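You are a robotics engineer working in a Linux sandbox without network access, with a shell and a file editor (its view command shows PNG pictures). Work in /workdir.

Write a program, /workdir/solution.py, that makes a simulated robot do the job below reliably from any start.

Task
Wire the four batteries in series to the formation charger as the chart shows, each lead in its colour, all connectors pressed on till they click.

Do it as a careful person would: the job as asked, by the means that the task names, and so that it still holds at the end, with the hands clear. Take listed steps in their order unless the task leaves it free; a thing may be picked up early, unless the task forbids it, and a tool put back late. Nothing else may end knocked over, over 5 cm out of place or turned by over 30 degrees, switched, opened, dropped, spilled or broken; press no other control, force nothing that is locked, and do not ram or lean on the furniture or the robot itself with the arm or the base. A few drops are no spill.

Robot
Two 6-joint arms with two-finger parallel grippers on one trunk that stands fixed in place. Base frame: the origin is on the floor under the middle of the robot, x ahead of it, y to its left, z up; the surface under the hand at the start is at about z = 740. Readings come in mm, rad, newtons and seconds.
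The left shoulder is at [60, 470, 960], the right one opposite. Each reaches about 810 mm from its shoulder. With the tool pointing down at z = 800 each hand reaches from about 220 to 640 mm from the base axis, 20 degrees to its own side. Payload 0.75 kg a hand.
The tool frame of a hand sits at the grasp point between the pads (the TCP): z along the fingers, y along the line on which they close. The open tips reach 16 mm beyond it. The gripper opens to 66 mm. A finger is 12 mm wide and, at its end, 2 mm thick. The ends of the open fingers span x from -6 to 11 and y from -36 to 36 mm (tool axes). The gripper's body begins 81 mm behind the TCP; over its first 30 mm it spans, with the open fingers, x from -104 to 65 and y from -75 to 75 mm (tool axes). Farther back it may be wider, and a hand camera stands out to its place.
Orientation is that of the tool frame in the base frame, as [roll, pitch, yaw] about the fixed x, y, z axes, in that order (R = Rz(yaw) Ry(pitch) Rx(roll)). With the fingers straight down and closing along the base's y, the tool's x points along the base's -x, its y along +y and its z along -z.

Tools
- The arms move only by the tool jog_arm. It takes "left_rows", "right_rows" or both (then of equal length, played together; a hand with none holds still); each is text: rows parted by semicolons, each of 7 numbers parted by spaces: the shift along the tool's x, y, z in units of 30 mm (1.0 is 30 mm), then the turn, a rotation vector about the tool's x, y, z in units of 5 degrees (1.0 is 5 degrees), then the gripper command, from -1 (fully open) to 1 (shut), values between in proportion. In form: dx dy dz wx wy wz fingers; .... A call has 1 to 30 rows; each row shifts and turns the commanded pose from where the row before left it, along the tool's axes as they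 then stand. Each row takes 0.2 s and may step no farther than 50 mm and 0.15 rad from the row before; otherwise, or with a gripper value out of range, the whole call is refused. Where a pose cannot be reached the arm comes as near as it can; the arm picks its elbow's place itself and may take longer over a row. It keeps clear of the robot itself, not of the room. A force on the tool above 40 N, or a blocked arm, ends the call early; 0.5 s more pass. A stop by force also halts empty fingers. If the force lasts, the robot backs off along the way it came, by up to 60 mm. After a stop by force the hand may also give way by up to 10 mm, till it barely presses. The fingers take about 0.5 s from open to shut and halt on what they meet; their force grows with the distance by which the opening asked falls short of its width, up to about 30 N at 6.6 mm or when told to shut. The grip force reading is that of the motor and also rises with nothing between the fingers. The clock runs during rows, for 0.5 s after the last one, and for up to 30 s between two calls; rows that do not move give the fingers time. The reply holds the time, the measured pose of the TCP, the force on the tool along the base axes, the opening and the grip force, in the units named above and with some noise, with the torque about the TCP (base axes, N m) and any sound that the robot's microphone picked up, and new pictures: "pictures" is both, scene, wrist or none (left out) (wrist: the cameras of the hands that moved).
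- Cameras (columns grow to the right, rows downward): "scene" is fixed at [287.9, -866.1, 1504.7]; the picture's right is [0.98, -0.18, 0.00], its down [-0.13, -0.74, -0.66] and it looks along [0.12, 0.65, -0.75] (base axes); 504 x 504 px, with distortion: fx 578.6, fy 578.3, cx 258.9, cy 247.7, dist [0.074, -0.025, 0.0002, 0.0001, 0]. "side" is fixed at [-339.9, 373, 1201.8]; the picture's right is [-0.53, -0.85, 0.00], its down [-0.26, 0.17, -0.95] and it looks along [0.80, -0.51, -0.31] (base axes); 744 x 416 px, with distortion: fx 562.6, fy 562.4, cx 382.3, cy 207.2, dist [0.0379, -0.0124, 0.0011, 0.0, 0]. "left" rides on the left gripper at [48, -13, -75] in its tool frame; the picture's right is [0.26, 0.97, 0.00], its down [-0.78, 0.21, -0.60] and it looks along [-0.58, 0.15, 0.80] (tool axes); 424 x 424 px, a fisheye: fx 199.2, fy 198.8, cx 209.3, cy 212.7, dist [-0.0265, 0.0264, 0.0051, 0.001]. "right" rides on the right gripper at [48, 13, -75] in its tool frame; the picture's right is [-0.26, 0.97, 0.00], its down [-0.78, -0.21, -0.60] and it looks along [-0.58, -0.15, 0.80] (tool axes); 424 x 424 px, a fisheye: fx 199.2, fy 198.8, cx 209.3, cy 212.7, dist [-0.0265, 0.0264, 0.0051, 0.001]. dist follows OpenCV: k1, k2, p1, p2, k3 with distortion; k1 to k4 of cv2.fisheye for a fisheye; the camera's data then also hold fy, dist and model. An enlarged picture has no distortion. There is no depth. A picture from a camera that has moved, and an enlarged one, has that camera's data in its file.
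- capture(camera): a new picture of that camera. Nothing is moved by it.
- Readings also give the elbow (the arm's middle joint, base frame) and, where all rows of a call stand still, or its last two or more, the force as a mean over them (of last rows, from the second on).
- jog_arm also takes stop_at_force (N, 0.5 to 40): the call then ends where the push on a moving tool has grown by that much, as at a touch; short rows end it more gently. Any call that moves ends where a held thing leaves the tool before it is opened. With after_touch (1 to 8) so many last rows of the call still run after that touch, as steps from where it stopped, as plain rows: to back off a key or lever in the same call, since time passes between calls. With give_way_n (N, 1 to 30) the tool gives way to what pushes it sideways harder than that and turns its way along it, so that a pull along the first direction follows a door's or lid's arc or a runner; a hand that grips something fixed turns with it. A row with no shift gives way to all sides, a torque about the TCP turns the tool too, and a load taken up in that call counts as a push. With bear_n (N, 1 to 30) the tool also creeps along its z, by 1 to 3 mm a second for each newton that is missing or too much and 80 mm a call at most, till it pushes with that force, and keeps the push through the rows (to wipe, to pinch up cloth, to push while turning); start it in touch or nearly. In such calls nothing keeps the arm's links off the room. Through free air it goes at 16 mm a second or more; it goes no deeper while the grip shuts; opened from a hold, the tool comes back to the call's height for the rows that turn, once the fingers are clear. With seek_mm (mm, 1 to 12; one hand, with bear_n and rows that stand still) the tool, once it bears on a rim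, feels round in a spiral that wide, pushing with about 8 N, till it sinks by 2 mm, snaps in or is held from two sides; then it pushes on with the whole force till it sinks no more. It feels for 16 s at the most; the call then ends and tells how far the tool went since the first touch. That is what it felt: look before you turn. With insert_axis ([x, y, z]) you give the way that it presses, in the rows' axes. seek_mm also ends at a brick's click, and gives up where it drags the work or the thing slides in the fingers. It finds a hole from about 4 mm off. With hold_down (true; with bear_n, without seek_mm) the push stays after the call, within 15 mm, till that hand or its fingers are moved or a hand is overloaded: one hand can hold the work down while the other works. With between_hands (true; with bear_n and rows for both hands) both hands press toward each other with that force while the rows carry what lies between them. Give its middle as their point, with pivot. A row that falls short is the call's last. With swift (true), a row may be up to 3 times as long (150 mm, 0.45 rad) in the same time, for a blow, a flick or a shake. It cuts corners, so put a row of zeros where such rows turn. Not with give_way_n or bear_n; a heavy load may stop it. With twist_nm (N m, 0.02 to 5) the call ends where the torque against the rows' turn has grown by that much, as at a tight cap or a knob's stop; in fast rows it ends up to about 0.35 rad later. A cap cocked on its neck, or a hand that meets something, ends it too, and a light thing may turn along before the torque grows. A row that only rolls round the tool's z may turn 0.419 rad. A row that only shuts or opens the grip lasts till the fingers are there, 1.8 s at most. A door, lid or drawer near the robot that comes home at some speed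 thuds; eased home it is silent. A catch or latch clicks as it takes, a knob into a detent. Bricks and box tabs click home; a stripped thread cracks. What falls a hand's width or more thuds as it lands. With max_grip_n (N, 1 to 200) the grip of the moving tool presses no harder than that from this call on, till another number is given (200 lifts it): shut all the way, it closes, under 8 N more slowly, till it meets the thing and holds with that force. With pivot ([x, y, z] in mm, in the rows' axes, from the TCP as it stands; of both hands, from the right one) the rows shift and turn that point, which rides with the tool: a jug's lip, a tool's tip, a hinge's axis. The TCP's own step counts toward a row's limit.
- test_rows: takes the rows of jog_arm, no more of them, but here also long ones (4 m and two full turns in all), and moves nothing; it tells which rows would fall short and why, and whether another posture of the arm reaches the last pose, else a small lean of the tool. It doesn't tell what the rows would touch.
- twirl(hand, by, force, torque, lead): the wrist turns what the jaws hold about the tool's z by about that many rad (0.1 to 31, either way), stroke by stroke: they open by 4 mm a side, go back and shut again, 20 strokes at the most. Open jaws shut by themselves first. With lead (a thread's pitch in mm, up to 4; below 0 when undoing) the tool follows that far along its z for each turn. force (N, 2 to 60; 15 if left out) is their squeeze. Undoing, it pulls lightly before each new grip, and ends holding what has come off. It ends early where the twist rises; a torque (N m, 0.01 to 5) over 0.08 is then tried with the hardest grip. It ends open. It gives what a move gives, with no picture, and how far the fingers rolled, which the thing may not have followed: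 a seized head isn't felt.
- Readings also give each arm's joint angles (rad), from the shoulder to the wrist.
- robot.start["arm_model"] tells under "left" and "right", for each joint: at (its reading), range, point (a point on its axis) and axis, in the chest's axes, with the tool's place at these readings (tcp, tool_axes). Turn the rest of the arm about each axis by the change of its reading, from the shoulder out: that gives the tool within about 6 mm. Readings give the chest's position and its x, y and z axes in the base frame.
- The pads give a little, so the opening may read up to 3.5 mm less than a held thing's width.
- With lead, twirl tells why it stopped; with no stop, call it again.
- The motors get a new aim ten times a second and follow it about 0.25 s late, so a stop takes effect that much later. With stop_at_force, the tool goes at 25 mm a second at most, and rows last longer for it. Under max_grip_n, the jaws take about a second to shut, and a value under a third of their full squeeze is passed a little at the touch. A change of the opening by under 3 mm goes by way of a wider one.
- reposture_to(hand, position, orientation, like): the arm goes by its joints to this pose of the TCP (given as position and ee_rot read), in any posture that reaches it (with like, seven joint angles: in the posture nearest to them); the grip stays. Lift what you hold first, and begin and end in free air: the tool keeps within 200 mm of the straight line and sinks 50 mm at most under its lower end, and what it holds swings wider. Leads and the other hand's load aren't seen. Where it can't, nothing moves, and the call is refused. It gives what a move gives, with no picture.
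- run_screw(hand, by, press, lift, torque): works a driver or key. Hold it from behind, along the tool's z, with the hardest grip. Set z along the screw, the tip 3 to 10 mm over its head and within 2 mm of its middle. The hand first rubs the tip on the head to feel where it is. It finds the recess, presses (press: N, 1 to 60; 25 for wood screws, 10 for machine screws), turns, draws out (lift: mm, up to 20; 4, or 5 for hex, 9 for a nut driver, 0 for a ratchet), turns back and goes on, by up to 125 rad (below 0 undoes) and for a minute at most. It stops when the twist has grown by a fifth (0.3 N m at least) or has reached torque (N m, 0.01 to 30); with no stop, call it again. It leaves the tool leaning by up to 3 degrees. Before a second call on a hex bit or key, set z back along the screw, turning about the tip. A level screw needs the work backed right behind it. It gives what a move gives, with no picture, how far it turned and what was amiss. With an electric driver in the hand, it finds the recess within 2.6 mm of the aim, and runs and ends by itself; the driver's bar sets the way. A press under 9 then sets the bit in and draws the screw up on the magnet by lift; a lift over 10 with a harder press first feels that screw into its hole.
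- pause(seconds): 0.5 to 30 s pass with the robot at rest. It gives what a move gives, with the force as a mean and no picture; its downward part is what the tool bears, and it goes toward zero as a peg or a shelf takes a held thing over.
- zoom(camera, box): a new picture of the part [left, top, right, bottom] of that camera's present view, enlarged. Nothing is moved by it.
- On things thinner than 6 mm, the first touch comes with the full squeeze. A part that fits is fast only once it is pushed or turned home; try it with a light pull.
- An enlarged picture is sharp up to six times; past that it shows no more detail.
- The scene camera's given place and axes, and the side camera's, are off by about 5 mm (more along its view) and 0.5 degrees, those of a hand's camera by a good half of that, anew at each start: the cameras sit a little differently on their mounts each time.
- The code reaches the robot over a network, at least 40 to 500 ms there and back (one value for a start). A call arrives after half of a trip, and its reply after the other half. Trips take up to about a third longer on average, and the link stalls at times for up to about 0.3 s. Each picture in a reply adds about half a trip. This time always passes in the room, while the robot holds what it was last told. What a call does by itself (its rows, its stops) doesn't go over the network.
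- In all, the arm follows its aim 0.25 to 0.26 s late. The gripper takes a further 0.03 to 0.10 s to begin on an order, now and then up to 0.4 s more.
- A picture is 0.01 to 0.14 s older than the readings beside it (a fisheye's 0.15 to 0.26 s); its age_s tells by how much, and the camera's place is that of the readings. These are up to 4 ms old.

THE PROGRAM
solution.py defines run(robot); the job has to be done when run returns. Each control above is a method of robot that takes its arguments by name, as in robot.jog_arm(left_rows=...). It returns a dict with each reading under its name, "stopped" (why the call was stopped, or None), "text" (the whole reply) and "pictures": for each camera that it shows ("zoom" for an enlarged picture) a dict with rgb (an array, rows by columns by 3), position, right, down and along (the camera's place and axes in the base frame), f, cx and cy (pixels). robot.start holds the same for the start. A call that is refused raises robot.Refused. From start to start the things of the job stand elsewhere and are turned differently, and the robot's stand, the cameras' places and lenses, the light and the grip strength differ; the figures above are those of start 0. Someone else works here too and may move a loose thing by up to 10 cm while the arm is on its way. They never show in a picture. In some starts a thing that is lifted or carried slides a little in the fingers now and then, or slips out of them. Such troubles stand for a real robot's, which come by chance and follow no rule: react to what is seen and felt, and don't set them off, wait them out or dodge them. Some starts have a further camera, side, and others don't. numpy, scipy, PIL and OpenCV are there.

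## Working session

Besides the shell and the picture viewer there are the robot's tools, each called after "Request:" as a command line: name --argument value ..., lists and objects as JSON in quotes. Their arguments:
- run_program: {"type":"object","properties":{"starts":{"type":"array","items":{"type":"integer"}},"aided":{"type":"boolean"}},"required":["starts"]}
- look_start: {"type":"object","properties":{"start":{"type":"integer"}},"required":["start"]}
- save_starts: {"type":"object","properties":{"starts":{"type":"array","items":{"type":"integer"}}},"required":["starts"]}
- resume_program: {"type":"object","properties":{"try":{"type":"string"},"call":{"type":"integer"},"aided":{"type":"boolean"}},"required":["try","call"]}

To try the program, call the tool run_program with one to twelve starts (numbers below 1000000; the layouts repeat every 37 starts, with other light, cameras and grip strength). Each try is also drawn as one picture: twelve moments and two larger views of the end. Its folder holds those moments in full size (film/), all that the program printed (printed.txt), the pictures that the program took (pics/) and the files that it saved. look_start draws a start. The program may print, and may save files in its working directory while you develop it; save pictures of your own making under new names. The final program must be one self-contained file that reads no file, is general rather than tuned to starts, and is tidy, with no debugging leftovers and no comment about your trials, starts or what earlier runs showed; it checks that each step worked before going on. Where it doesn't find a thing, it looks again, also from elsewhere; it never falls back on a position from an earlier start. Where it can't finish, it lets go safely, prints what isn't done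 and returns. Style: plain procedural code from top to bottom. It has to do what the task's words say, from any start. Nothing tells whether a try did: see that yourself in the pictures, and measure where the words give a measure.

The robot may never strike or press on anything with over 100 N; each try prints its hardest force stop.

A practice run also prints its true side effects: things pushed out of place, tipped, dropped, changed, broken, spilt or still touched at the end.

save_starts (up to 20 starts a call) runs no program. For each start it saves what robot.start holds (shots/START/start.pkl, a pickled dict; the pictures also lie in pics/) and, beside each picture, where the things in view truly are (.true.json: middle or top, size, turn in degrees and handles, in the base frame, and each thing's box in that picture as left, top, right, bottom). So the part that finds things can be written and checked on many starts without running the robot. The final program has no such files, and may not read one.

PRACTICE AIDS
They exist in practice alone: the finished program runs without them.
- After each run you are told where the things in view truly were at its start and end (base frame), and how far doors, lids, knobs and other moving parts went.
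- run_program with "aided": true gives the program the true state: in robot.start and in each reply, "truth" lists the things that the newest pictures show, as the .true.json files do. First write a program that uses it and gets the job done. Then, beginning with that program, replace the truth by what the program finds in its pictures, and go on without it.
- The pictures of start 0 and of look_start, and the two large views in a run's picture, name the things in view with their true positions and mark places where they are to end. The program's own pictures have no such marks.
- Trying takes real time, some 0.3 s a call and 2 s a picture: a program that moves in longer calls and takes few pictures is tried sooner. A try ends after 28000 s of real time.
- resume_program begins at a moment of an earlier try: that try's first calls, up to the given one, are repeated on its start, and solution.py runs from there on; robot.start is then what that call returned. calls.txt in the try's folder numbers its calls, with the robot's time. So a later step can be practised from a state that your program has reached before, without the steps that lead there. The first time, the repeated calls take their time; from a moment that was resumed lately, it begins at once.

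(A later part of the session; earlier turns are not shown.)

```bash
cd /workdir && cat src/b_air.py src/b_cal.py
```

```text
# ---------------------------------------------------------------- keeping clear

def finger_points(opening, margin=0.0):
    """Points on the fingers' surfaces in the tool's frame, by finger, by depth behind the tip and round the section."""
    side, depth, across, outward = combinations([-1, 1], FINGER_DEPTHS, [0, 0.5, 1], [0, 1])
    back, front = -2.2 - 0.32 * depth - margin, 8 + 0.18 * depth + np.interp(depth, [55, 68], [0, 7]) + margin
    inner, outer = opening / 2 + 0.08 * depth - margin, opening / 2 + 2.3 + 0.38 * depth + margin
    return np.column_stack([back + across * (front - back), side * (inner + outward * (outer - inner)), 16 - depth + margin * (depth == 0)])


def body_balls(arm):
    """Balls (x, y, z, radius) that cover the gripper's rail, motor and cameras, in the tool's frame."""
    rail = [(x, y, -98, 18) for x in (-10, 10) for y in range(-60, 61, 20)]
    roots = [(x, y, -72, 16) for x in (-10, 10) for y in (-40, -20, 20, 40)]
    big_camera = [(x, y, z, 23) for x, z in ((-108, -127), (-78, -146), (-50, -150)) for y in (-10, 10)]
    return np.array(rail + roots + big_camera + [(54, 14 * arm.side, -83, 15), (0, 0, -135, 42), (0, 0, -185, 50)], float)


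def box_distance(points, low, high):
    out = np.maximum(np.subtract(low, points), np.subtract(points, high))
    return norm(np.maximum(out, 0)) + np.minimum(out.max(-1), 0)


def pillar_distance(points, x, y, radius, top):
    out = np.stack([np.hypot(points[..., 0] - x, points[..., 1] - y) - radius, points[..., 2] - top], -1)
    return norm(np.maximum(out, 0)) + np.minimum(out.max(-1), 0)


def rod_distance(points, a, b, radius):
    part = np.clip((points - a) @ (b - a) / max((b - a) @ (b - a), 1e-6), 0, 1)
    return norm(points - a - part[..., None] * (b - a)) - radius


def fixture_distance(points):
    """How far points are from the tray, the batteries and the charger."""
    return np.min([box_distance(place(inverse(world.fixture), points), low, high) for low, high in BLOCKS], axis=0)


def room_distance(points, spare=None, posts=True):
    """How far points are from all that stands fast; the post named `spare` doesn't count."""
    distances = [points[..., 2] - TABLE, box_distance(points, (-400, -900, 0), (195, 900, 838))]
    distances += [pillar_distance(points, *arm.shoulder[:2], 95, 1000) for arm in world.arms]
    if world.fixture is not None:
        local = place(inverse(world.fixture), points)
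        distances += [box_distance(local, low, high) for low, high in BLOCKS + NEIGHBOURS]
        for name, (x, y) in POSTS.items() if posts else ():
            distances.append(pillar_distance(local, x, y, 12.5, POST_FOOT + 0.5))
            if name != spare:
                distances.append(pillar_distance(local, x, y, *((14, POST_FOOT + 35) if name in world.plugged else (6, POST_TOP))))
    if world.chart is not None:
        local = place(inverse(world.chart), points)
        board = 0.94 * local[..., 0] - 0.34 * (local[..., 2] - TABLE)
        distances.append(np.maximum(box_distance(local, (0, -world.chart_width, 0), (210, world.chart_width, 1012)), -board))
    return np.min(distances, axis=0)


def loose_distance(points, spare=None):
    """How far points are from the connectors that lie about, but for `spare`."""
    distances = [np.full(points.shape[:-1], 500.0)]
    for other in world.loose:
        if other is not spare:
            distances += [rod_distance(points, *place(other.pose, [(0, 0, 7), (0, 0, 26)]), 13),
                          rod_distance(points, *place(other.pose, [(0, 0, 20), (18, 0, 20)]), 4)]
    return np.min(distances, axis=0)


def body_clearance(arm, q, post=None, spare=None):
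    """The least gap between the room and the gripper's body or the forearm."""
    elbow, wrist, T = chain(arm, q)
    balls = body_balls(arm)
    forearm = wrist[..., None, :] + np.linspace(0.15, 0.75, 4)[:, None] * (elbow - wrist)[..., None, :]
    points = np.concatenate([place(T, balls[:, :3]), forearm], -2)
    gaps = np.minimum(room_distance(points, post), loose_distance(points, spare))
    return (gaps - np.append(balls[:, 3], [42] * 4)).min(-1)


def finger_clearance(T, opening, post=None, spare=None):
    points = place(T, finger_points(opening))
    return np.minimum(room_distance(points, post), loose_distance(points, spare)).min(-1)


def clearance(arm, q):
    """The least gap between the room and the arm."""
    tips = place(forward(arm, q), finger_points(arm.opening)[1::6])
    return np.minimum(body_clearance(arm, q), np.minimum(room_distance(tips), loose_distance(tips)).min(-1) - 5)


def between(corners):
    """A joint path through these joint angles, in small steps."""
    return np.vstack([np.linspace(a, b, int(abs(b - a).max() / 0.04) + 2) for a, b in zip(corners, corners[1:])])


def travel(arm, goal, room=45.0):
    """Takes the empty hand to these joint angles, as high over everything as needed."""
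    start, best = joints(arm), None
    for lift in (0, 0.1, 0.2, 0.35, 0.5, 0.7):
        rise = np.array([0, -lift, 0, 0, 0, 0])
        path = between([start, np.maximum(start + rise, JOINT_LOW), np.maximum(goal + rise, JOINT_LOW), goal])
        gaps, tips = clearance(arm, path), forward(arm, path)[:, :3, 3]
        needed = np.minimum(room, np.minimum(gaps[0] + 0.3 * norm(tips - tips[0]), gaps[-1] + 0.3 * norm(tips - tips[-1])))
        lack = (needed - gaps).max()
        if best is None or lack < best[0] - 1:
            best = lack, path, gaps.min() - min(gaps[0], gaps[-1], 10)
        if lack < 3:
            break
    return best[2] > -3 and follow(arm, best[1], 45.0, rest=2)


def park(arm):
    arm.parked = arm.parked or travel(arm, solve(arm, pose(arm.shoulder + (260, 0, 110), DOWN)))


def make_way(arm):
    """Parks the other arm."""
    park(world.arms[arm is world.arms[0]])


def vantage_points(arm, target, distances, room=30.0):
    """Joint angles from which the hand's camera has `target` in free view, and the lines of sight."""
    heading, tilt, roll, distance = combinations(np.radians(np.arange(0, 360, 20)), np.radians([-40, -25, -12, 0, 15, 30, 45]),
                                                 np.radians([-35, -18, 0, 18, 35]), distances)
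    R = turn(2, heading) @ turn(1, -tilt) @ turn(0, roll) @ DOWN
    sight = R @ unit(np.array([-0.24, -0.08 * arm.side, 0.97]))
    q = solve(arm, pose(target - R @ arm.mount[:3, 3] - distance[:, None] * sight, R))
    good = (slack(arm, q) > 0.08) & (q[:, 4] > 0.45) & (sight[:, 2] < -0.55) & (abs(q[:, 3]) < 1.3)
    good[good] = clearance(arm, q[good]) > room
    return q[good], sight[good]


# ---------------------------------------------------------------- calibration

def find_caps(view):
    """The middles of the yellow spots that are as large as a vent cap."""
    rgb = view.rgb.astype(np.float32)
    yellow = np.minimum(rgb[..., 0], rgb[..., 1]) - rgb[..., 2]
    peak = cv2.dilate(cv2.GaussianBlur(yellow, (0, 0), 0.8), np.ones((9, 9)))
    mask = (yellow > 0.15 * (rgb.max(2) + 10)) & (yellow > 25) & (yellow > 0.55 * peak)
    _, _, stats, uv = cv2.connectedComponentsWithStats(mask.astype(np.uint8), connectivity=4)
    uv, area = uv[1:], stats[1:, 4]
    steep = np.clip(-rays(view, uv)[:, 2], 0.01, 1)
    distance = (view.pose[2, 3] - CAPS[0, 2]) / steep
    expected = (133 * steep + 39 * np.sqrt(1 - steep ** 2)) * (view.focal[0] / distance) ** 2
    return uv[(steep > 0.4) & (area > 6) & (area > 0.55 * expected) & (area < 1.9 * expected)]


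def match_caps(view, reach):
    """Pairs the yellow spots with the pattern of caps, within `reach` of where it is expected."""
    uv = find_caps(view)
    if len(uv) < 12:
        return None
    frame = pose() if world.fixture is None else world.fixture
    spots = place(inverse(frame), on_level(view, uv, CAPS[0, 2]))[:, :2]
    tree = cKDTree(spots)
    scale, angle, spot, cap = combinations(np.linspace(0.88, 1.12, 5), np.radians(np.arange(-24, 25, 3)), np.arange(len(uv)), [0, 6, 12, 18])
    R = turn(2, angle)[:, :2, :2] * scale[:, None, None]
    guesses = (CAPS[None, :, :2] - CAPS[cap, None, :2]) @ np.swapaxes(R, 1, 2) + spots[spot, None]
    guesses = guesses[norm(guesses.mean(1)) < reach]
    if not len(guesses):
        return None
    distance, nearest = tree.query(guesses)
    best = None
    for k in np.argsort(-np.clip(1 - (distance / 7) ** 2, 0, 1).sum(1))[:40:4]:
        good, partner, x = distance[k] < 7, nearest[k], np.zeros(6)
        caps = place(frame, np.column_stack([CAPS[:, :2] + guesses[k].mean(0), CAPS[:, 2]]))
        middle = caps.mean(0)
        for tolerance in (5, 3, 2):
            if good.sum() < 8:
                break
            x = least_squares(lambda x: np.append(project(view, middle + place(nudge(x), caps[good] - middle)) - uv[partner[good]],
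                                                  x / (100, 100, 50, 0.3, 0.3, 1)), x, loss='soft_l1').x
            moved = middle + place(nudge(x), caps - middle)
            miss, partner = cKDTree(rays(view, uv)).query(unit(moved - view.pose[:3, 3]))
            good = miss * norm(moved - view.pose[:3, 3]) < tolerance
        else:
            if best is None or good.sum() > len(best.marks):
                best = Record(view=view, marks=CAPS[good], uv=uv[partner[good]], middle=moved.mean(0), caps=True)
    return best if best is not None and len(best.marks) >= (16 if world.fixture is None else 12) else None


def match_posts(view):
    """Finds the bright tops of the posts near where they are expected."""
    across = np.arange(-13, 13.1, 0.25)
    patch, hand = np.column_stack(combinations(across, across, [POST_TOP])), hand_mask(view)
    radius = norm(patch[:, :2]).reshape(len(across), -1)[24:-24, 24:-24]
    shapes = np.float32([ramp(radius, 5.0, 4.4), ramp(radius, 7.0, 6.5) - ramp(radius, 5.0, 4.4)])
    marks, uv = [], []
    for x, y in POSTS.values():
        points = place(world.fixture, patch + (x, y, 0))
        way, at = points.mean(0) - view.pose[:3, 3], project(view, points)
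        if way[2] < -0.6 * norm(way) and norm(way) < 270 and sample(hand, at, 255).mean() < 20:
            image = sample(view.rgb, at).min(1).reshape(len(across), -1).astype(np.float32)
            disc, ring = (cv2.matchTemplate(image, shape / shape.sum(), cv2.TM_CCORR) for shape in shapes)
            best = np.unravel_index((disc - 0.5 * ring).argmax(), disc.shape)
            off = (np.array(best) - 24) / 4
            if abs(off).max() < 5.5 and disc[best] - ring[best] > max(38, 70 - 0.5 * ring[best]):
                marks.append((x, y, POST_TOP))
                uv.append(project(view, place(world.fixture, np.append(off + (x, y), POST_TOP))))
    return Record(view=view, marks=np.array(marks), uv=np.array(uv), caps=False) if marks else None


def calibrate():
    """Fits the joints' offsets, the cameras' mounts, the tray's place and the caps' seeming height to all marks seen so far."""
    spread = np.concatenate([np.tile([0.04] * 6 + [2.0, 2.0, 3.0] + [0.005] * 3, 2), [300, 300, 0.02, 1.5]])
    prior = np.concatenate([np.zeros(24), world.matches[0].middle[:2], [0, 0]])

    def misses(x):
        for arm, part in zip(world.arms, (x[:12], x[12:24])):
            arm.offset, arm.mount_error = part[:6].copy(), part[6:].copy()
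        world.fixture = pose((x[24], x[25], 0), turn(2, x[26]))
        for match in world.matches:
            aim_view(match.view)
            match.miss = project(match.view, place(world.fixture, match.marks + match.caps * x[27] * UP)) - match.uv
        return np.concatenate([match.miss.ravel() / (0.65 if match.caps else 0.4) for match in world.matches] + [(x - prior) / spread])

    rough = least_squares(misses, prior, x_scale=spread, method='lm').x
    misses(least_squares(misses, rough, x_scale=spread, loss='soft_l1', max_nfev=12).x)
    errors = [np.median(norm(match.miss)) * match.caps for match in world.matches]
    if len(errors) > 4 and max(errors) > 1.3 + 2 * np.median(errors):
        del world.matches[np.argmax(errors)]
        calibrate()


def sight_fixture(arm, reach):
    """Takes a picture and, if it shows the caps, improves the calibration with it."""
    view = capture(arm)
    match = match_caps(view, reach)
    if match is not None:
        world.matches.append(match)
        calibrate()
    return view, match is not None


def find_fixture():
    """Looks over the table from several places till the caps are found."""
    left, right = world.arms
    for arm, x, y, heading, tilt in ((right, 440, -50, 0.0, 0.3), (right, 400, -100, 0.3, 0.5), (left, 400, -50, -0.6, 0.5), (right, 400, -150, 0.3, 0.1),
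                                     (left, 400, 60, -0.3, 0.1), (right, 450, -280, 0.3, 0.3), (left, 450, 200, -0.3, 0.3)):
        travel(arm, solve(arm, pose((x, y, 1035), turn(2, heading) @ turn(1, -tilt) @ DOWN)))
        if sight_fixture(arm, 2000)[1]:
            world.chart, world.chart_width = world.fixture @ pose((150, 0, 0)), 400.0
            return arm
        park(arm)
    return None


def varied_postures(arm, spot, distances, count):
    """Postures that differ as much as they can, from which the hand's camera looks down on a spot of the tray's frame."""
    q, sight = vantage_points(arm, place(world.fixture, (*spot, POST_FOOT)), distances, room=55)
    good = (sight[:, 2] < max(-0.85, np.percentile(sight[:, 2], 40))) & (abs(q[:, 5]) < 2.4)
    q, sight = q[good], sight[good]
    scaled = q * (3, 2, 2, 1, 1.5, 0.6)
    chosen = [np.argmin(sight[:, 2] + 0.3 * abs(q[:, 3]) + 0.3 * abs(q[:, 5]))]
    while len(chosen) < count:
        chosen.append(norm(scaled[:, None] - scaled[chosen]).min(1).argmax())
    return list(q[chosen])


def calibrate_arm(arm):
    """Calibrates an arm on the caps, then more finely on the posts; gives the pictures, or None if too few show the caps."""
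    postures = varied_postures(arm, (0, -25 * arm.side), [190, 240], 14)
    views, found = [], 0
    for q in postures[:1] + sorted(postures[1:7], key=lambda q: q[5]) + postures[7:]:
        if found < 7 and travel(arm, q, 60):
            view, seen = sight_fixture(arm, 70 if found < 3 else 25)
            views.append(view)
            found += seen
    if found < 4:
        return None
    for q in sorted(varied_postures(arm, (0, 190 if arm.name == 'left' else -90), [150, 190], 3), key=lambda q: -q[5]):
        if travel(arm, q, 60):
            views.append(capture(arm))
    for view in views:
        aim_view(view)
    world.matches += filter(None, map(match_posts, views))
    calibrate()
    return views
```

```bash
cd /workdir && cat src/c_see.py
```

```text
# ---------------------------------------------------------------- seeing

def ramp(value, low, high):
    return np.clip((value - low) / (high - low), 0, 1)


def hand_mask(view):
    """The pixels that show the hand itself, or lie outside the fisheye's circle."""
    hand = np.zeros(view.rgb.shape[:2], np.uint8)
    local = place(inverse(view.pose) @ view.tool, finger_points(view.width, 0.8)).reshape(2, len(FINGER_DEPTHS), 6, 3)
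    for finger in local:
        for part in zip(finger, finger[1:]):
            if np.vstack(part)[:, 2].min() > 1:
                cv2.fillConvexPoly(hand, cv2.convexHull(np.clip(pixels(view, np.vstack(part)), -9000, 9000).round().astype(np.int32)), 255)
    if view.fisheye is not None:
        v, u = np.indices(hand.shape)
        hand[(np.hypot(u - view.middle[0], v - view.middle[1]) > 1.02 * view.focal[0]) | (v > view.middle[1] + 0.7 * view.focal[1])] = 255
    return hand


def classify(view):
    """Adds maps to a picture: of the hand, of what lies behind each pixel, and from 0 to 255 of the colours."""
    origin, uv = view.pose[:3, 3], np.indices(view.rgb.shape[:2])[::-1].transpose(1, 2, 0)
    view.hand = hand_mask(view)
    view.reach = np.minimum(fixture_range(origin, rays(view, uv)), 5000).astype(np.float32)
    ground = place(inverse(world.fixture), on_level(view, uv, TABLE))[..., :2]
    bare = (view.reach == 5000) & np.all((ground > BENCH[0]) & (ground < BENCH[1]), -1)
    view.bare = 255 * cv2.erode(bare.astype(np.uint8), np.ones((3, 3)))
    rgb = view.rgb.astype(np.float32)
    smooth = cv2.GaussianBlur(rgb, (0, 0), 1.2)
    table = smooth[bare & (view.hand == 0) & (ground[..., 0] < 220)]
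    if len(table) > 3000:
        view.arm.table_colour = np.median(table[table[:, 1] >= np.percentile(table[:, 1], 55)], axis=0)
    r, g, b = np.moveaxis((rgb if view.fisheye is not None else smooth) / view.arm.table_colour, 2, 0)
    tint = np.moveaxis(smooth / view.arm.table_colour, 2, 0)
    greenness = tint[1] - (tint[0] + tint[2]) / 2
    glare = ramp(greenness / (tint[1] + 0.02), -0.06, -0.11) * ramp(tint[1], 0.85, 0.72) * (abs(tint[0] - tint[2]) < 0.15 * tint[1])
    maps = {'red': ramp((r - g) / (r + g + 0.1), 0.14, 0.36), 'blue': ramp((b - r) / (b + r + 0.1), 0.08, 0.26),
            'black': np.maximum(glare, ramp(np.maximum(g + 2.5 * np.clip(greenness, -0.06, 0.03), np.maximum(r, b) - 0.15), 0.72, 0.42)),
            'table': (abs(tint[0] - tint[1]) < 0.08 * tint[1]) & (abs(tint[2] - tint[1]) < 0.08 * tint[1]) & (g > 0.6),
            'chart': (greenness < -0.08 * tint[1]) & (g > 0.7) & (abs(r - b) < 0.25)}
    view.maps = {name: (255.0 * value).astype(np.uint8) for name, value in maps.items()}
    return view


def sample(image, uv, outside=0):
    """The image's values at these pixels."""
    flat = np.clip(uv, -99, 9999).reshape(-1, 2).astype(np.float32)
    parts = [cv2.remap(image, flat[None, k:k + 30000], None, cv2.INTER_LINEAR, borderValue=outside)[0] for k in range(0, len(flat), 30000)]
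    return np.concatenate(parts).reshape(uv.shape[:-1] + image.shape[2:])


def fixture_range(origin, directions):
    """How far rays run before they meet the tray, the batteries or the charger."""
    start, way = place(inverse(world.fixture), origin), directions @ world.fixture[:3, :3] + 1e-9
    reach = np.full(way.shape[:-1], np.inf)
    for low, high in BLOCKS:
        a, b = (low - start) / way, (high - start) / way
        enter, leave = np.minimum(a, b).max(-1), np.maximum(a, b).min(-1)
        reach = np.where((enter < leave) & (enter > 0), np.minimum(reach, enter), reach)
    return reach


def sightings(view, points):
    """For each point its pixel and distance, whether nothing hides it, and whether bare table lies behind it."""
    local = (points - view.pose[:3, 3]) @ view.pose[:3, :3]
    uv, distance = pixels(view, local), norm(local)
    visible = (sample(view.hand, uv, 255) < 20) & (sample(view.reach, uv) > distance) & (local[..., 2] > 0.3 * distance)
    return uv, distance, visible, sample(view.bare, uv) > 200


def spot_connectors(views, colour, points):
    """The points round which every view shows a lump of this colour as thick as a connector."""
    pro, contra, clear, total = np.zeros((4, len(points)))
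    for view in views:
        uv, distance, visible, bare = sightings(view, points)
        mask = ((view.maps[colour] > 110) | (view.hand > 0)).astype(np.uint8)
        size = (sample(cv2.distanceTransform(mask, cv2.DIST_L2, 5), uv) + 0.3) * distance / view.focal[0]
        visible &= distance < 2.3 * view.focal[0]
        pro += visible & (size >= 6.5)
        contra += visible & (size < 4.5)
        clear += visible & bare & (size >= 6.5) & (size < 17)
        total += visible * np.minimum(size, 11)
    score = np.where((pro >= 2) & (clear >= 1) & (contra <= 0.2 * pro), total / np.maximum(pro + contra, 1) + 0.2 * np.minimum(clear, 5), 0)
    found = []
    while score.max(initial=0) > 0:
        near = norm(points - points[score.argmax()])
        found.append(points[(near < 8) & (score > score.max() - 1)].mean(0))
        score[near < 19] = 0
    return found


def evidence(views, colour, middle, radius, step):
    """Rays round `middle`, how much of the colour each shows, and how much that counts."""
    a, b = combinations(*[np.arange(-radius, radius + 0.1, step)] * 2)
    disc = np.column_stack([a, b])[np.hypot(a, b) <= radius]
    parts = []
    for view in views:
        origin = view.pose[:3, 3]
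        across = unit(np.cross(middle - origin, view.pose[:3, 1]))
        points = middle + disc @ np.array([across, unit(np.cross(across, middle - origin))])
        uv, distance, visible, bare = sightings(view, points + 8 * unit(origin - points))
        shown = sample(view.maps[colour], uv) / 255
        screened = bare * np.max([sample(view.maps[other], uv) for other in COLOURS if other != colour], axis=0) / 255
        weight = np.where(bare | (colour == 'red'), 1 - 0.35 * shown, 1 - shown) * (1 - screened * (1 - shown))
        weight *= min(1, 1.2 * view.focal[0] / distance.mean()) * (screened.mean() < 0.45)
        parts.append(np.column_stack([np.broadcast_to(origin, points.shape), unit(points - origin), shown, weight])[visible & (weight > 0.05)])
    parts = np.vstack(parts + [np.zeros((0, 8))])
    for other in world.loose:
        if 17 < norm(other.middle - middle) < 110:
            parts = parts[cylinder_outline(Record(origin=parts[:, :3], way=parts[:, 3:6]), other.middle, other.pose[:3, 2], RADIUS, HEIGHT) > 1.5]
    return Record(origin=parts[:, :3], way=parts[:, 3:6], shown=parts[:, 6], weight=parts[:, 7], step=step)


def cylinder_outline(seen, middle, axis, radius, length):
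    """How far each ray passes outside a cylinder's outline."""
    offset = seen.origin - middle
    offset = offset - seen.way * np.einsum('ij,ij->i', offset, seen.way)[:, None]
    cosine = abs(seen.way @ axis)[:, None]
    sine = np.sqrt(np.maximum(1 - cosine ** 2, 1e-8))
    along = abs(offset @ axis)[:, None] / sine
    across = np.sqrt(np.maximum(np.einsum('ij,ij->i', offset, offset)[:, None] - along ** 2, 0))
    angle = np.linspace(0, np.pi / 2, 7)
    support = length / 2 * sine * np.sin(angle) + radius * np.sqrt(np.cos(angle) ** 2 + (cosine * np.sin(angle)) ** 2)
    return (across * np.cos(angle) + along * np.sin(angle) - support).max(1)


def misfit(seen, T, softness, boot=True):
    """The weighted differences between a connector at the pose T and what the rays show; the boot comes with the top's bevel."""
    radius, length = (RADIUS - 0.4, HEIGHT - 1.2) if boot else (RADIUS - 0.2, HEIGHT)
    outside = cylinder_outline(seen, place(T, (0, 0, length / 2)), T[:3, 2], radius, length - 0.2)
    if boot:
        outside = np.minimum(outside, cylinder_outline(seen, place(T, (BOOT_END - 5, 0, BOOT_LEVEL)), T[:3, 0], BOOT_RADIUS, 10))
    return (0.5 - 0.5 * np.tanh(outside / softness) - seen.shown) * seen.weight * seen.step


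def refine(seen, T, softness, boot, prior):
    """The pose near T that fits best, and its cost; `prior` gives further residuals for a pose."""
    centre = pose((0, 0, HEIGHT / 2))

    def moved(x):
        return T @ centre @ nudge(x * (1, 1, 1, 0.07, 0.07, 0.07)) @ inverse(centre)

    fit = least_squares(lambda x: np.concatenate([misfit(seen, moved(x), softness, boot), prior(moved(x)), 0.03 * x]),
                        np.zeros(6), max_nfev=14, ftol=1e-4, xtol=1e-3)
    return moved(fit.x), 2 * fit.cost


def on_table(T):
    """A residual that draws a connector's lowest point to the table, as long as it is near."""
    lowest = place(T, (0, 0, HEIGHT / 2))[2] - HEIGHT / 2 * abs(T[2, 2]) - RADIUS * np.sqrt(max(1 - T[2, 2] ** 2, 0) + 1e-4)
    return [3 * np.arctan((lowest - TABLE) / 2), min(lowest - TABLE + 2, 0)]


def connector_at(T, colour, post=None, **more):
    return Record(pose=T, middle=place(T, (0, 0, HEIGHT / 2)), colour=colour, post=post, partner=None, cable=None, clutter=None, **more)


def hollowness(views, T, level):
    """From -1 to 1, how surely the pictures show the face of a connector at this level as flat or as having a bore."""
    ring, outward, total = turn(2, HEADINGS[::3])[:, :, 0], np.sign(level - HEIGHT / 2) * T[:3, 2], 0.0
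    for view in views:
        way = view.pose[:3, 3] - place(T, (0, 0, level))
        uv, _, visible, _ = sightings(view, place(T, np.vstack([2 * ring, 4.5 * ring, 8.6 * ring]) + level * UP))
        inner, rim = np.split(np.log(sample(view.rgb, uv).sum(-1) + 15.0), [2 * len(ring)])
        contrast, scatter = (np.median(abs(values - np.median(rim))) for values in (inner, rim))
        if visible.all() and norm(way) < 0.5 * view.focal[0] and scatter < max(0.05, min(0.15, 0.5 * contrast)):
            total += ramp(outward @ unit(way), 0.22, 0.4) * (2 * ramp(contrast, 0.05, 0.17) - 1)
    return np.clip(total, -1, 1)


def fit_connector(views, colour, middle):
    """The connector near `middle`, whether it stands, lies or leans."""
    seen = evidence(views, colour, middle, 28, 2.0)
    if len(seen.shown) < 300:
        return None
    lying = [pose((*middle[:2], max(TABLE + RADIUS, middle[2] - 3)), turn(2, heading) @ turn(1, np.pi / 2)) for heading in np.radians([0, 45, 90, 135])]
    starts = [T @ pose((0, 0, -HEIGHT / 2)) for T in lying + [pose((*middle[:2], max(TABLE + HEIGHT / 2, middle[2])))]]
    T = min((refine(seen, T, 1.8, False, on_table) for T in starts), key=lambda fit: fit[1])[0]
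    seen = evidence(views, colour, place(T, (0, 0, HEIGHT / 2)), 26, 1.0)
    T = refine(seen, T, 0.8, False, on_table)[0]
    fits = []
    for end in (T, T @ pose((0, 0, HEIGHT), turn(0, np.pi))):
        rolled = [end @ pose(R=turn(2, angle)) for angle in HEADINGS]
        rolled = [T for T in rolled if place(T, (BOOT_END, 0, BOOT_LEVEL))[2] > TABLE - 1] or rolled
        fit, cost = refine(seen, min(rolled, key=lambda T: np.sum(misfit(seen, T, 0.8) ** 2)), 0.6, True, on_table)
        fits.append((cost + 20 * (hollowness(views, end, HEIGHT) - hollowness(views, end, 0) + (end[2, 2] < -0.7)), fit))
    T = min(fits, key=lambda fit: fit[0])[1]
    return connector_at(T, colour, flaw=flaw(seen, T), margin=abs(fits[0][0] - fits[1][0]))


def flaw(seen, T):
    """The share of a connector's inside that isn't its colour, plus that of a band round it that is."""
    outside = cylinder_outline(seen, place(T, (0, 0, HEIGHT / 2)), T[:3, 2], RADIUS, HEIGHT)
    inner, band = outside < -1.2, (outside > 1.2) & (outside < 5)
    if inner.sum() * seen.step ** 2 < 150 or band.sum() * seen.step ** 2 < 80:
        return 9.0
    return 4 * np.average(1 - seen.shown[inner], weights=seen.weight[inner]) + np.average(seen.shown[band], weights=seen.weight[band])


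def cable_doubt(views, colour, points):
    """From 0 to 1, how much the pictures speak against a cable at each of these points."""
    against, count = 0.1, 0.4
    for view in views:
        uv, distance, visible, bare = sightings(view, points)
        doubt = ramp(sample(view.gaps, uv) * distance / view.focal[0], 0.3, 3.5)
        weight = visible * np.minimum(1, (1.3 * view.focal[0] / distance) ** 2) * np.where(bare | (colour == 'red'), 1, doubt)
        against, count = against + weight * doubt, count + weight
    return np.where(np.minimum(points[:, 2] - TABLE, fixture_distance(points)) < 0.5, 3.0, against / count)


def ranks(costs, places):
    """For each of these, how many that cost less lie in the same cell of a unit grid."""
    cells = np.round(places).astype(np.int64) @ 601 ** np.arange(places.shape[1], dtype=np.int64)
    order, rank = np.lexsort((costs, cells)), np.zeros(len(costs))
    rank[order] = np.arange(len(costs)) - np.searchsorted(cells[order], cells[order])
    return rank


def trace_cables(views, colour, ends):
    """The cable that fits the pictures best between any two of these connectors: its cost and its course, by pair."""
    for view in views:
        view.gaps = cv2.distanceTransform((view.maps[colour] < 70).astype(np.uint8), cv2.DIST_L2, 5)
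    angle = np.radians(np.arange(0, 360, 15))
    rings = [place(end.pose, turn(2, angle) @ (CABLE_ROOT, 0, BOOT_LEVEL)) for end in ends]
    ring_costs = [4 * cable_doubt(views, colour, ring) + 0.6 * (1 - np.cos(angle)) for ring in rings]
    bend, around = (np.append(v, 0) for v in combinations([0.13, 0.3, 0.6], np.radians(np.arange(0, 360, 60))))
    steps, cables = 27, {}
    for first, ring in enumerate(rings):
        root, heading, rise = combinations(np.argsort(ring_costs[first])[:8], np.radians(np.arange(0, 360, 20)), np.radians(np.arange(-60, 90, 20)))
        course, way, cost = ring[root, None], (turn(2, heading) @ turn(1, -rise))[:, :, 0], ring_costs[first][root]
        for count in range(1, steps + 2):
            across, spin = unit(np.cross(way, UP) + 1e-6), (around + count)[:, None, None]
            ways = (np.cos(bend)[:, None, None] * way
                    + np.sin(bend)[:, None, None] * (np.cos(spin) * across + np.sin(spin) * np.cross(across, way))).reshape(-1, 3)
            parents = np.tile(np.arange(len(way)), len(bend))
            points = course[parents, -1] + CABLE_LENGTH / steps * ways
            inside = np.min([norm(points - end.middle) for end in ends], axis=0) < 13
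            costs = cost[parents] + np.repeat(1.6 * bend ** 2, len(way)) + cable_doubt(views, colour, points) + 0.2 * inside
            keep = np.flatnonzero(ranks(costs, np.hstack([points / 4, ways * 1.6])) == 0)
            keep = keep[np.argsort(costs[keep] + 0.15 * ranks(costs[keep], points[keep] / 30))[:600]]
            course, way, cost = np.concatenate([course[parents[keep]], points[keep, None]], 1), ways[keep], costs[keep]
            for second in range(len(ends)) if count >= steps - 1 else ():
                total = cost + (0.25 * np.maximum(norm(course[:, -1, None] - rings[second]) - 4, 0) + ring_costs[second]).min(1)
                pair = min(first, second), max(first, second)
                if second != first and total.min() < cables.get(pair, (np.inf,))[0]:
                    cables[pair] = total.min(), course[total.argmin()]
    return cables


def pairings(members, singles):
    """All ways to split these into pairs, with up to so many left single."""
    if not members:
        return [[]]
    ways = pairings(members[1:], singles - 1) if singles else []
    return ways + [[(members[0], other)] + rest for other in members[1:] for rest in pairings([m for m in members[1:] if m != other], singles)]


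def find_chart(views):
    """Finds the chart's foot: a straight border with table before it and white board behind it."""
    x, y = np.arange(100, 420, 4.0), np.arange(-400, 500, 4.0)
    ground = place(world.fixture, np.column_stack(combinations(x, y, [TABLE])))
    board, table, count = np.zeros((3, len(ground)))
    for view in views:
        uv, _, visible, _ = sightings(view, ground)
        board += visible * sample(view.maps['chart'], uv) / 255
        table += visible * sample(view.maps['table'], uv) / 255
        count += visible
    board, table = ((v / np.maximum(count, 1)).reshape(len(x), len(y)).astype(np.float32) for v in (board, table))
    cx, cy, angle = combinations(np.arange(120, 330, 4.0), np.arange(-150, 250, 10.0), np.radians(np.arange(-30, 31, 2)))
    feet = pose(np.column_stack([cx, cy, 0 * cx]), turn(2, angle))
    score = 0
    for image, depth in ((board, 7), (table, -7)):
        points = place(feet, [(depth, along, 0) for along in range(-200, 201, 20)])
        score = score + sample(image, (points[..., 1::-1] - (y[0], x[0])) / 4).mean(1)
    if score.max() > 1.1:
        world.chart, world.chart_width = world.fixture @ feet[score.argmax()], 235.0


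def best_vantage(arm, target, distances, cost):
    q, sight = vantage_points(arm, target, distances)
    if not len(q):
        return None, np.inf
    costs = cost(sight) + 0.06 * abs(q[:, 3]) + 0.05 * abs(q - joints(arm)).max(1)
    return q[costs.argmin()], costs.min()


def survey(lookouts, level=TABLE, distances=(240, 290)):
    """Pictures from above of these places of the tray's frame, each by the arm that is better placed."""
    views, targets = [], [place(world.fixture, (x, y, level)) for x, y in lookouts]
    plans = []
    for target in targets:
        options = [(arm, *best_vantage(arm, target, distances, lambda sight: sight[:, 2])) for arm in world.arms]
        plans.append(min(options, key=lambda option: option[2] + 0.0003 * norm(target - option[0].shoulder)))
    for arm, q, _ in sorted(plans, key=lambda plan: (plan[0].parked, plan[0].name)):
        make_way(arm)
        arm.opening = FULL_OPENING
        if q is not None and travel(arm, q):
            views.append(classify(capture(arm)))
    return views


def find_connectors(views, colour, count, heights):
    """Adds up to so many connectors of a colour, with their middles at about these heights, to the loose ones."""
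    points = np.vstack([shifted_to(bench_spots(3, 6), height) for height in heights])
    gaps = fixture_distance(points + 3 * UP)
    points = points[(room_distance(points + 3 * UP, posts=False) > 8) & ((points[:, 2] < TABLE + HEIGHT / 2) | (gaps < 50))]
    others = [other for other in world.loose if other.colour != colour]
    found = [connector_at(pose(spot - HEIGHT / 2 * UP), colour, flaw=9.0) for spot in spot_connectors(views, colour, points)[:count + 4]]
    for second_round in (False, True):
        for k, rough in enumerate(found):
            world.loose = others + found
            if not second_round or sum(norm(other.middle - rough.middle) < 55 for other in found) > 1:
                found[k] = fit_connector(views, colour, rough.middle) or rough
        fits, found = sorted(found, key=lambda fit: fit.flaw), []
        for fit in fits:
            taken = [other.middle for other in found] + (world.phantoms if fit.middle[2] > TABLE + 30 else [])
            if fit.flaw < (1.6 if second_round else 3.0) and all(norm(fit.middle - spot) > 18 for spot in taken):
                found.append(fit)
    world.loose = others + found[:count]
    return found[:count]


def inspect(arm, connector):
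    """Three enlarged pictures of a connector that show it from above and from its ends, if possible with bare table behind it."""
    target = connector.middle
    q, sight = vantage_points(arm, target, [150, 190], room=22)
    cameras = place(forward(arm, q), arm.mount[:3, 3])
    hidden, end_on = np.zeros(len(q)), np.minimum(abs(sight @ connector.pose[:3, 2]), 0.5)
    for offset in ((18, 0, 0), (-18, 0, 0), (0, 18, 0), (0, -18, 0), (0, 0, 18)):
        blocked = fixture_range(cameras, unit(target + offset - cameras))
        hidden += np.where(blocked < norm(target - cameras), 1.0, 0.25 * np.isfinite(blocked))
    views, used = [], []
    while len(used) < 3 and len(q):
        worth = np.minimum(np.min([norm(sight - other) for other in used], axis=0), 0.85) + end_on if used else -sight[:, 2]
        k = np.argmin(0.4 * hidden - worth + 0.1 * abs(q[:, 3]) + 0.08 * abs(q - joints(arm)).max(1))
        used.append(sight[k])
        if travel(arm, q[k], 30):
            views.append(close_up(arm, target, 48))
    return views


def find_clutter(views, connector):
    """Points round a connector at which the pictures show cables, its own among them, or other connectors."""
    across = np.arange(-35, 36, 2.5)
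    points = connector.middle + np.column_stack(combinations(across, across, across[7:-3]))
    pro, contra = np.zeros((2, len(points)))
    for view in views:
        uv, _, visible, bare = sightings(view, points)
        seen = Record(origin=np.broadcast_to(view.pose[:3, 3], points.shape), way=unit(points - view.pose[:3, 3]))
        beside = cylinder_outline(seen, connector.middle, connector.pose[:3, 2], RADIUS, HEIGHT) > 2
        shown = np.max([sample(view.maps[colour], uv) for colour in COLOURS], axis=0) > 110
        pro += visible * np.where(beside, bare & shown, 0.5)
        contra += visible & beside & ~shown
    return points[(pro >= len(views) / 2 + 0.5) & (contra == 0) & (points[:, 2] > TABLE + 1) & (fixture_distance(points) > 3)]


def examine(arm, connector):
    """Improves a connector's pose from close by; tells whether it is still there."""
    make_way(arm)
    arm.opening, views = FULL_OPENING, []
    for _ in range(2):
        views += inspect(arm, connector)
        fit = fit_connector(views, connector.colour, connector.middle)
        if fit is None or fit.flaw > 1.3 or norm(fit.middle - connector.middle) > 14:
            return False
        connector.pose, connector.middle, connector.flaw = fit.pose, fit.middle, fit.flaw
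        if fit.margin > 15:
            break
    connector.clutter = find_clutter(views, connector)
    return True


def last_look(arm, connector):
    """The pose of the connector before the fingers, or None if it is gone."""
    seen = evidence([close_up(arm, connector.middle, 34)], connector.colour, connector.middle, 26, 0.8)
    if len(seen.shown) < 300:
        return connector.pose
    start = inverse(connector.pose)

    def prior(T):
        return np.append(1.5 * (place(T, (0, 0, HEIGHT / 2)) - connector.middle), 60 * Rotation.from_matrix((start @ T)[:3, :3]).as_rotvec())

    T = refine(seen, connector.pose, 0.6, True, prior)[0]
    moved = norm(place(T, (0, 0, HEIGHT / 2)) - connector.middle) > 4
    return None if moved or max(1.8, connector.flaw + 1) < flaw(seen, T) < 9 else T


def look_in_hand(arm, colour, held):
    """The held connector's pose in the tool's frame, or None if the picture doesn't show it clearly."""
    now = tool(arm)
    middle = place(now @ held, (0, 0, HEIGHT / 2))
    view = close_up(arm, middle, 36)
    rough, seen = evidence([view], colour, middle, 34, 1.5), evidence([view], colour, middle, 30, 0.7)
    pinch = (0, 0, (PINCH - held[:3, 3]) @ held[:3, 2])

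    def prior(T):
        local = inverse(now) @ T
        slid = place(local, pinch) - place(held, pinch)
        spin = Rotation.from_matrix(held[:3, :3].T @ local[:3, :3]).as_rotvec()
        return np.concatenate([[3 * slid[1], 150 * local[1, 2]], 2 * np.arctan(slid[::2] / 2), np.arctan(spin / 0.15)])

    if len(seen.shown) < 300:
        return None
    starts = [now @ pivoted(held, lean_of(held) + swing) @ pose((0, 0, slide)) for swing in np.arange(-0.9, 1, 0.15) for slide in (-8, -4, 0, 4, 8)]
    starts = [now @ held] + sorted(starts, key=lambda T: np.sum(misfit(rough, T, 1.5) ** 2) + np.sum(prior(T) ** 2))[:4]
    T = min((refine(seen, refine(rough, start, 1.2, True, prior)[0], 0.4, True, prior) for start in starts), key=lambda fit: fit[1])[0]
    return centred(inverse(now) @ T) if flaw(seen, T) < 1.5 else None
```

```bash
cd /workdir && cat src/d_plan.py
```

```text
# ---------------------------------------------------------------- planning

def sweep_distance(points):
    """How far points, given in the tool's frame, are from the room that the fingers sweep as they shut on a connector."""
    depth, x, y = 16 - points[..., 2], points[..., 0], abs(points[..., 1])
    out = np.stack([-depth, 0.95 * np.maximum(-2.2 - 0.32 * depth - x, x - 8 - 0.18 * depth),
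                    np.maximum(RADIUS + 0.08 * depth - y, 0.93 * (y - PICK_OPENING / 2 - 2.3 - 0.38 * depth))], -1)
    return norm(np.maximum(out, 0)) + np.minimum(out.max(-1), 0)


def boot_gap(G):
    """The gap between the fingers and the boot, for tool poses in a connector's frame."""
    return sweep_distance(place(inverse(G), [(x, 0, BOOT_LEVEL) for x in (12, 16, 20)])).min(-1) - BOOT_RADIUS


def grasp_pose(around, lean, level):
    """The tool's pose in a connector's frame: the fingers close across it at this level, and lean from its axis."""
    R = turn(2, around) @ turn(1, lean) @ DOWN
    return pose(np.asarray(level)[..., None] * UP - R @ PINCH, R)


def grasps():
    """All grasps, by their turn about the connector and by their kind, and what each costs by itself."""
    leans = np.radians([12, 24, 35, 44, 51, 57, 63, 70, 80, 90, 100, 112, 125, 140, 160])
    lean, level = combinations(np.concatenate([[0], leans, -leans, [np.pi]]), [5.5, 8, 11, 14, TOP_PINCH])
    G = grasp_pose(HEADINGS[:, None], lean, level)
    cost = shortfall(boot_gap(G), 4.0, 0.3) * np.where(level == TOP_PINCH, 0.3, 1) + 0.2 * np.minimum((level - 11) / 5, 1.8) ** 2
    return Record(poses=G, lean=lean, level=level, cost=cost, direct=abs(lean) < 1.6)


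def shortfall(gap, ample, least):
    """No cost for an ample gap, a cost of 1 for the least one, and no way with less."""
    return np.where(gap >= least, ramp(gap, ample, least) ** 2, np.inf)


def tightness(gap):
    """What it costs to bring the gripper's body this near to something."""
    return 1.7 * shortfall(gap, 16, 0.5) + 1.5 * ramp(gap, 4, 0.5)


def posture_cost(arm, T, way_off, post=None, spare=None):
    """What it costs to hold the tool at these poses and to leave them along these shifts."""
    shape, T, way_off = T.shape[:-2], T.reshape(-1, 4, 4), np.broadcast_to(way_off, T.shape[:-2] + (3,)).reshape(-1, 3)
    q, off = solve(arm, T), solve(arm, shifted(T, way_off))
    cost = 0.6 * shortfall(np.minimum(slack(arm, q), slack(arm, off) + 0.04), 0.25, 0.03) + 0.1 * q[:, 3] ** 2
    cost[~(abs(q - off).max(1) < 0.9)] = np.inf
    for test in (lambda good: tightness(body_clearance(arm, q[good], post, spare)),
                 lambda good: shortfall(finger_clearance(T[good], PICK_OPENING, post, spare), 4.5, 0.6),
                 lambda good: shortfall(body_clearance(arm, off[good], post, spare), 12, 4)):
        good = np.isfinite(cost)
        if good.any():
            cost[good] += test(good)
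    return cost.reshape(shape), q.reshape(shape + (6,))


def pick_costs(arm, connector, kinds):
    """What each grasp costs on a connector where it is, and the joint angles for it."""
    T = connector.pose @ kinds.poses
    cost, q = np.where(T[..., 2, 2] < -0.45, kinds.cost, np.inf), np.zeros(T.shape[:2] + (6,))
    if connector.post is not None and connector.clicked:
        cost[:, kinds.level == TOP_PINCH] += 2
    cost[place(T, finger_points(PICK_OPENING)[[1, 5, 61, 65]])[..., 2].min(-1) < TABLE + 0.6] = np.inf
    good = np.isfinite(cost)
    more, q[good] = posture_cost(arm, T[good], -50 * T[good][:, :3, 2], spare=connector)
    cost[good] += more
    good = np.isfinite(cost)
    clutter = connector.clutter
    if clutter is None:
        clutter = np.vstack([np.zeros((1, 3))] + [other.cable for other in world.loose if other.cable is not None])
    clutter = clutter[(norm(clutter - connector.middle) < 70) & (norm(clutter - connector.middle) > 13)]
    depths = ramp(sweep_distance(place(inverse(T[good]), clutter[::len(clutter) // 400 + 1])), 5, -1) ** 2
    cost[good] += 1.2 * depths.max(-1, initial=0) + 0.8 * np.minimum(depths.sum(-1) / 12, 1)
    for failed in world.failed_grasps:
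        cost[good] += 0.8 * np.exp(-(norm(T[good][:, :3, 3] - failed[:3, 3]) / 15) ** 2 - (norm(T[good][:, :3, :3] - failed[:3, :3]).max(-1) / 0.4) ** 2)
    return cost, q


def seat_pose(post, heading, level=SEAT):
    """The pose of a connector on a post, or above it."""
    return world.fixture @ pose((*POSTS[post], level), turn(2, heading))


def seat_costs(arm, post, G):
    """What it costs to plug with these grasps, by grasp and by the boot's heading, and the joint angles for it."""
    cost, q = posture_cost(arm, seat_pose(post, HEADINGS) @ G[:, None], 30 * UP, post)
    return cost + 0.3 * (np.arccos(np.clip(-G[:, 2, 2, None], -1, 1)) / 0.8) ** 2, q


def ends_on(link):
    """The connectors that are on a link's posts."""
    return [world.plugged[post] for post in link.posts if post in world.plugged]


def boot_costs(link, post, anchor):
    """Prefers a boot that points off the batteries and not away from the lead's other end, or the cable may get under the rim."""
    way = place(inverse(world.fixture), anchor)[:2] - POSTS[post]
    toward = np.cos(HEADINGS - np.arctan2(way[1], way[0]))
    return 0.12 * (1 - np.cos(HEADINGS - link.outward)) + (1.5 * ramp(toward, 0.1, -0.95) if ends_on(link) else 0.4 * (1 - toward))


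def plugging_costs(kinds, pick_q, seats, boots):
    """What it costs to plug a connector once it is picked, by grasp."""
    (seat, seat_q), count = seats, len(HEADINGS)
    boot = boots[(np.arange(count) - np.arange(count)[:, None]) % count]
    roll = np.nan_to_num(abs(pick_q[..., 5][:, kinds.direct, None] - seat_q[..., 5]))
    cost = np.full(pick_q.shape[:2], np.inf)
    cost[:, kinds.direct] = (seat + boot[:, None] + 0.05 * roll).min(2)
    return cost


def pivoting_costs(kinds, plugging):
    """What it costs to plug a picked connector once it is pivoted in the fingers to a lean that costs less, by grasp."""
    costs = np.full(plugging.shape, np.inf)
    for level, sign in zip(*combinations([5.5, 8], [1, -1])):
        best = np.inf
        for k in np.flatnonzero((kinds.level == level) & (sign * kinds.lean > 0.7) & (abs(kinds.lean) < 3)):
            costs[:, k] = best + 0.5 * ramp(abs(kinds.lean[k]), 1.6, 2.8) + 0.04 * (level - 5.5)
            best = np.where(np.isfinite(kinds.cost[:, k]), np.minimum(best, plugging[:, k] + kinds.cost[:, k]), np.inf)
    boot_under = unit(kinds.poses[..., :2, 2])[..., 0]
    return costs + shortfall(0.42 - boot_under, 0.3, 0)


def cable_needed(anchor, points):
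    """The length of the shortest line from `anchor` to each point that passes over the batteries and the charger."""
    line = anchor + np.linspace(0, 1, 30)[:, None] * (points[:, None] - anchor)
    local, ground = place(inverse(world.fixture), line), np.zeros(line.shape[:2])
    for low, high in BLOCKS:
        ground = np.maximum(ground, np.all((local[..., :2] > low[:2]) & (local[..., :2] < high[:2]), -1) * (high[2] + 4.0))
    line[..., 2] = np.maximum(line[..., 2], ground)
    return (norm(line - anchor) + norm(line - points[:, None])).max(1)


def bench_spots(step, margin):
    """A grid of points at the height of a lying connector's middle."""
    x, y = (np.arange(low + margin, high - margin, step) for low, high in zip(*BENCH))
    return place(world.fixture, np.column_stack(combinations(x, y, [TABLE + RADIUS])))


def spot_costs(spots):
    """What speaks against a connector lying at these spots: walls and the table's edges near by, and a long reach."""
    local = place(inverse(world.fixture), spots)[..., :2]
    edge = np.minimum(local - BENCH[0], BENCH[1] - local).min(-1)
    walls = np.minimum(fixture_distance(spots), room_distance(shifted_to(spots, 800), posts=False) * 1.5)
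    reach = np.min([norm((spots - arm.shoulder)[:, :2]) for arm in world.arms], axis=0)
    return 2.5 * ramp(walls, 70, 0) ** 2 + 1.5 * ramp(edge, 65, 15) ** 2 + 3 * ramp(reach, 570, 720)


def crowding(spots, others):
    """What it costs that these connectors and their cables lie near the spots."""
    cost = np.zeros(len(spots))
    for other in others:
        cost += 2 * ramp(norm(spots - other.middle), 85, 25) ** 2
        if other.cable is not None:
            cost += 0.4 * ramp(cKDTree(other.cable).query(spots)[0], 45, 15)
    return cost


def open_spots(anchor, shortest, longest, here):
    """Spots on the table with room round them that take this much cable from `anchor`, if possible near `here`, and their costs."""
    spots = bench_spots(10, 25)
    spots = spots[(norm(spots - anchor) < CABLE_LENGTH + 100) & (room_distance(spots + 20 * UP) > 25)]
    needed = cable_needed(anchor, spots)
    cost = spot_costs(spots) + crowding(spots, world.loose) + 0.001 * norm(spots - here) + np.maximum(0.01 * (shortest - needed), 0.06 * (needed - longest)).clip(0)
    chosen = []
    for _ in range(14):
        chosen.append(np.argmin(cost + 100 * (norm(spots[:, None] - spots[chosen]) < 32).any(1)))
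    return spots[chosen], cost[chosen]


def lying_poses(spots):
    """By spot and by the heading of its top, the pose of a connector that lies there with its x axis down."""
    return pose(spots[:, None], turn(2, HEADINGS[::2]) @ turn(1, np.pi / 2)) @ pose((0, 0, -HEIGHT / 2))


def prospects(spots, post):
    """About what it would cost to plug a connector that lies at these spots, whichever way it points."""
    lean = np.radians(np.outer([1, -1], [35, 44, 51, 57, 63, 70, 80, 90, 110, 130]).ravel())
    G = grasp_pose(np.pi * (lean > 0), lean, np.where(abs(lean) < 1.5, TOP_PINCH, 11))
    T, cost = lying_poses(spots)[:, :, None] @ G, 7
    for arm in world.arms:
        plugging = np.minimum(seat_costs(arm, post, G)[0].min(1), 2.5)
        cost = np.minimum(cost, (posture_cost(arm, T, -50 * T[..., :3, 2])[0] + plugging).min(-1))
    return cost.mean(1)


def laying_spots(link, post):
    """Spots where a lead's other end may lie once this one is on `post`, and about what it would cost to plug it from there."""
    top, other_post = place(seat_pose(post, 0), (0, 0, BOOT_LEVEL)), link.posts[post == link.posts[0]]
    spots, cost = open_spots(top, 195, 215, top)
    return spots, cost + 0.6 * prospects(spots, other_post)


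def covering(link, others):
    """What it costs that the cable of a link will hang over these connectors."""
    middle = np.append(np.mean([POSTS[post] for post in link.posts], axis=0), TABLE + RADIUS) + 70 * turn(2, link.outward)[:, 0]
    return sum(6 * ramp(norm(other.middle - place(world.fixture, middle)), 110, 60) for other in others)


def choose_spot(arm, link, post, connector):
    """Where to lay the other end of a connector's lead before plugging this one on `post`, and what this choice of lead costs."""
    (spots, cost), others = link.spots[post], [other for other in world.loose if other is not connector and other is not connector.partner]
    cost = cost + crowding(spots, others) + 0.02 * np.maximum(norm((spots - arm.shoulder)[:, :2]) - 620, 0)
    cost += sum(0.5 * ramp(norm(spots - spot), 50, 20) for spot in world.tried)
    own = 0.2 * spot_costs(connector.middle[None])[0] + sum(0.8 * (norm(connector.middle - spot) < 25) for spot in world.tried)
    return spots[cost.argmin()], cost.min() + own + covering(link, others)


def parking_spot(arm, source, busy):
    """An open spot for the end of a lead that is now at `source`, away from the place `busy`."""
    spots = bench_spots(10, 45)
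    cost = spot_costs(spots) + crowding(spots, world.loose) + 3 * ramp(norm(spots - busy), 220, 60) + 0.002 * norm(spots - source)
    return spots[np.argmin(cost + 3 * ramp(norm((spots - arm.shoulder)[:, :2]), 520, 620))]


def resting_poses(arm, held, anchor, busy):
    """Tool poses at which the held connector is just over an open spot of the table, away from `busy`; the best first."""
    heading, tilt = combinations(HEADINGS[::2], np.radians(np.arange(-50, 51, 10)))
    R = turn(2, heading) @ turn(1, tilt) @ DOWN
    rise, boot = (R @ held[:3, 2])[:, 2], R @ held[:3, 0]
    height = np.maximum(HEIGHT / 2 * abs(rise) + RADIUS * np.sqrt(1 - np.minimum(rise ** 2, 1)), BOOT_RADIUS - BOOT_END * boot[:, 2]) + 2
    own = np.interp(rise, [-1, -0.75, -0.1, 0.1, 0.9, 0.99], [4, 1.5, 0, 0, 1, 0]) + 0.3 * tilt ** 2
    poses = []
    for spot, cost in zip(*open_spots(anchor, 110, 200, tool(arm)[:3, 3])):
        T = pose(shifted_to(spot, TABLE) + height[:, None] * UP - R @ place(held, (0, 0, HEIGHT / 2)), R)
        total, q = posture_cost(arm, T, -50 * R[:, :, 2])
        total = 0.5 * total + own + cost + 0.3 * (1 - boot @ unit(anchor - spot)) + 0.1 * np.nan_to_num(abs(q[:, 5] - joints(arm)[5]))
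        total += 3 * ramp(norm(spot - busy), 150, 50) + sum(0.5 * ramp(norm(spot - other), 50, 20) for other in world.tried)
        poses += [(total[k], T[k]) for k in np.argsort(total)[:2] if np.isfinite(total[k])]
    return [T for _, T in sorted(poses, key=lambda item: item[0])]


def lean_of(held):
    return np.arctan2(held[..., 0, 2], -held[..., 2, 2])


def pivoted(held, lean):
    """The pose in the tool's frame of the held connector once it has pivoted between the pads to this lean."""
    return pose(PINCH, turn(1, lean_of(held) - lean)) @ pose(-PINCH) @ held


def seating_cost(arm, post, held):
    return seat_costs(arm, post, inverse(held)[None])[0].min()


def pivot_plans(arm, held, post, anchor):
    """Ways to pivot the held connector for plugging: it lies on the table, and the tool swings toward its top.

    Each is a cost, the tool's poses and the connector's last pose in the tool's frame; the best come first.
    """
    (spots, spot_cost), plans = open_spots(anchor, 60, 180, tool(arm)[:3, 3]), []
    for lean in np.sign(lean_of(held)) * np.radians([30, 37, 44, 51, 57, 63, 70]):
        stages = pivoted(held, np.linspace(lean_of(held), lean, 9))
        gaps = boot_gap(inverse(stages))
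        seating = seating_cost(arm, post, stages[-1]) + min(seating_cost(arm, post, pivoted(held, lean + 0.12 * np.sign(lean))), 4)
        own = shortfall(gaps[-1], 4.0, -0.5) + shortfall(gaps[1:].min(), 1.0, -1.0) + seating / 2
        if abs(lean) > abs(lean_of(held)) - 0.1 or np.isinf(own):
            continue
        rim, dip = np.array([RADIUS, 0, HEIGHT]), np.clip(abs(lean_of(stages)) - np.pi / 2, 0, 0.6)
        for roll in (0, -0.25, 0.25):
            spin = turn(2, roll - np.arctan2(stages[-1, 2, 1], stages[-1, 2, 0]))
            C = lying_poses(spots)[:, :, None] @ pose(rim, turn(1, dip)) @ pose(-rim, spin)
            T, roots = C @ inverse(stages), place(C[:, :, -1], CABLE_HANGS)
            (first, q_first), (last, q_last) = (posture_cost(arm, T[:, :, k], 35 * UP) for k in (0, -1))
            detour = 20 * (1 - np.sum(C[:, :, -1, :3, 0] * unit(anchor - roots), -1))
            taut = ramp(cable_needed(anchor, roots.reshape(-1, 3)).reshape(detour.shape) + detour, 185, 245)
            cost = own + 0.3 * spot_cost[:, None] + 0.5 * first + last + shortfall(-spin[0, 0], -0.1, -0.4) + abs(roll) + 0.005 * detour + 2.5 * taut
            cost += np.nan_to_num(0.1 * abs(q_first[..., 5] - joints(arm)[5]) + 0.3 * abs(q_first - q_last).max(-1))
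            plans += [(cost[k, row.argmin()], T[k, row.argmin()], stages[-1]) for k, row in enumerate(cost) if np.isfinite(row.min())]
    return sorted(plans, key=lambda plan: plan[0])
```

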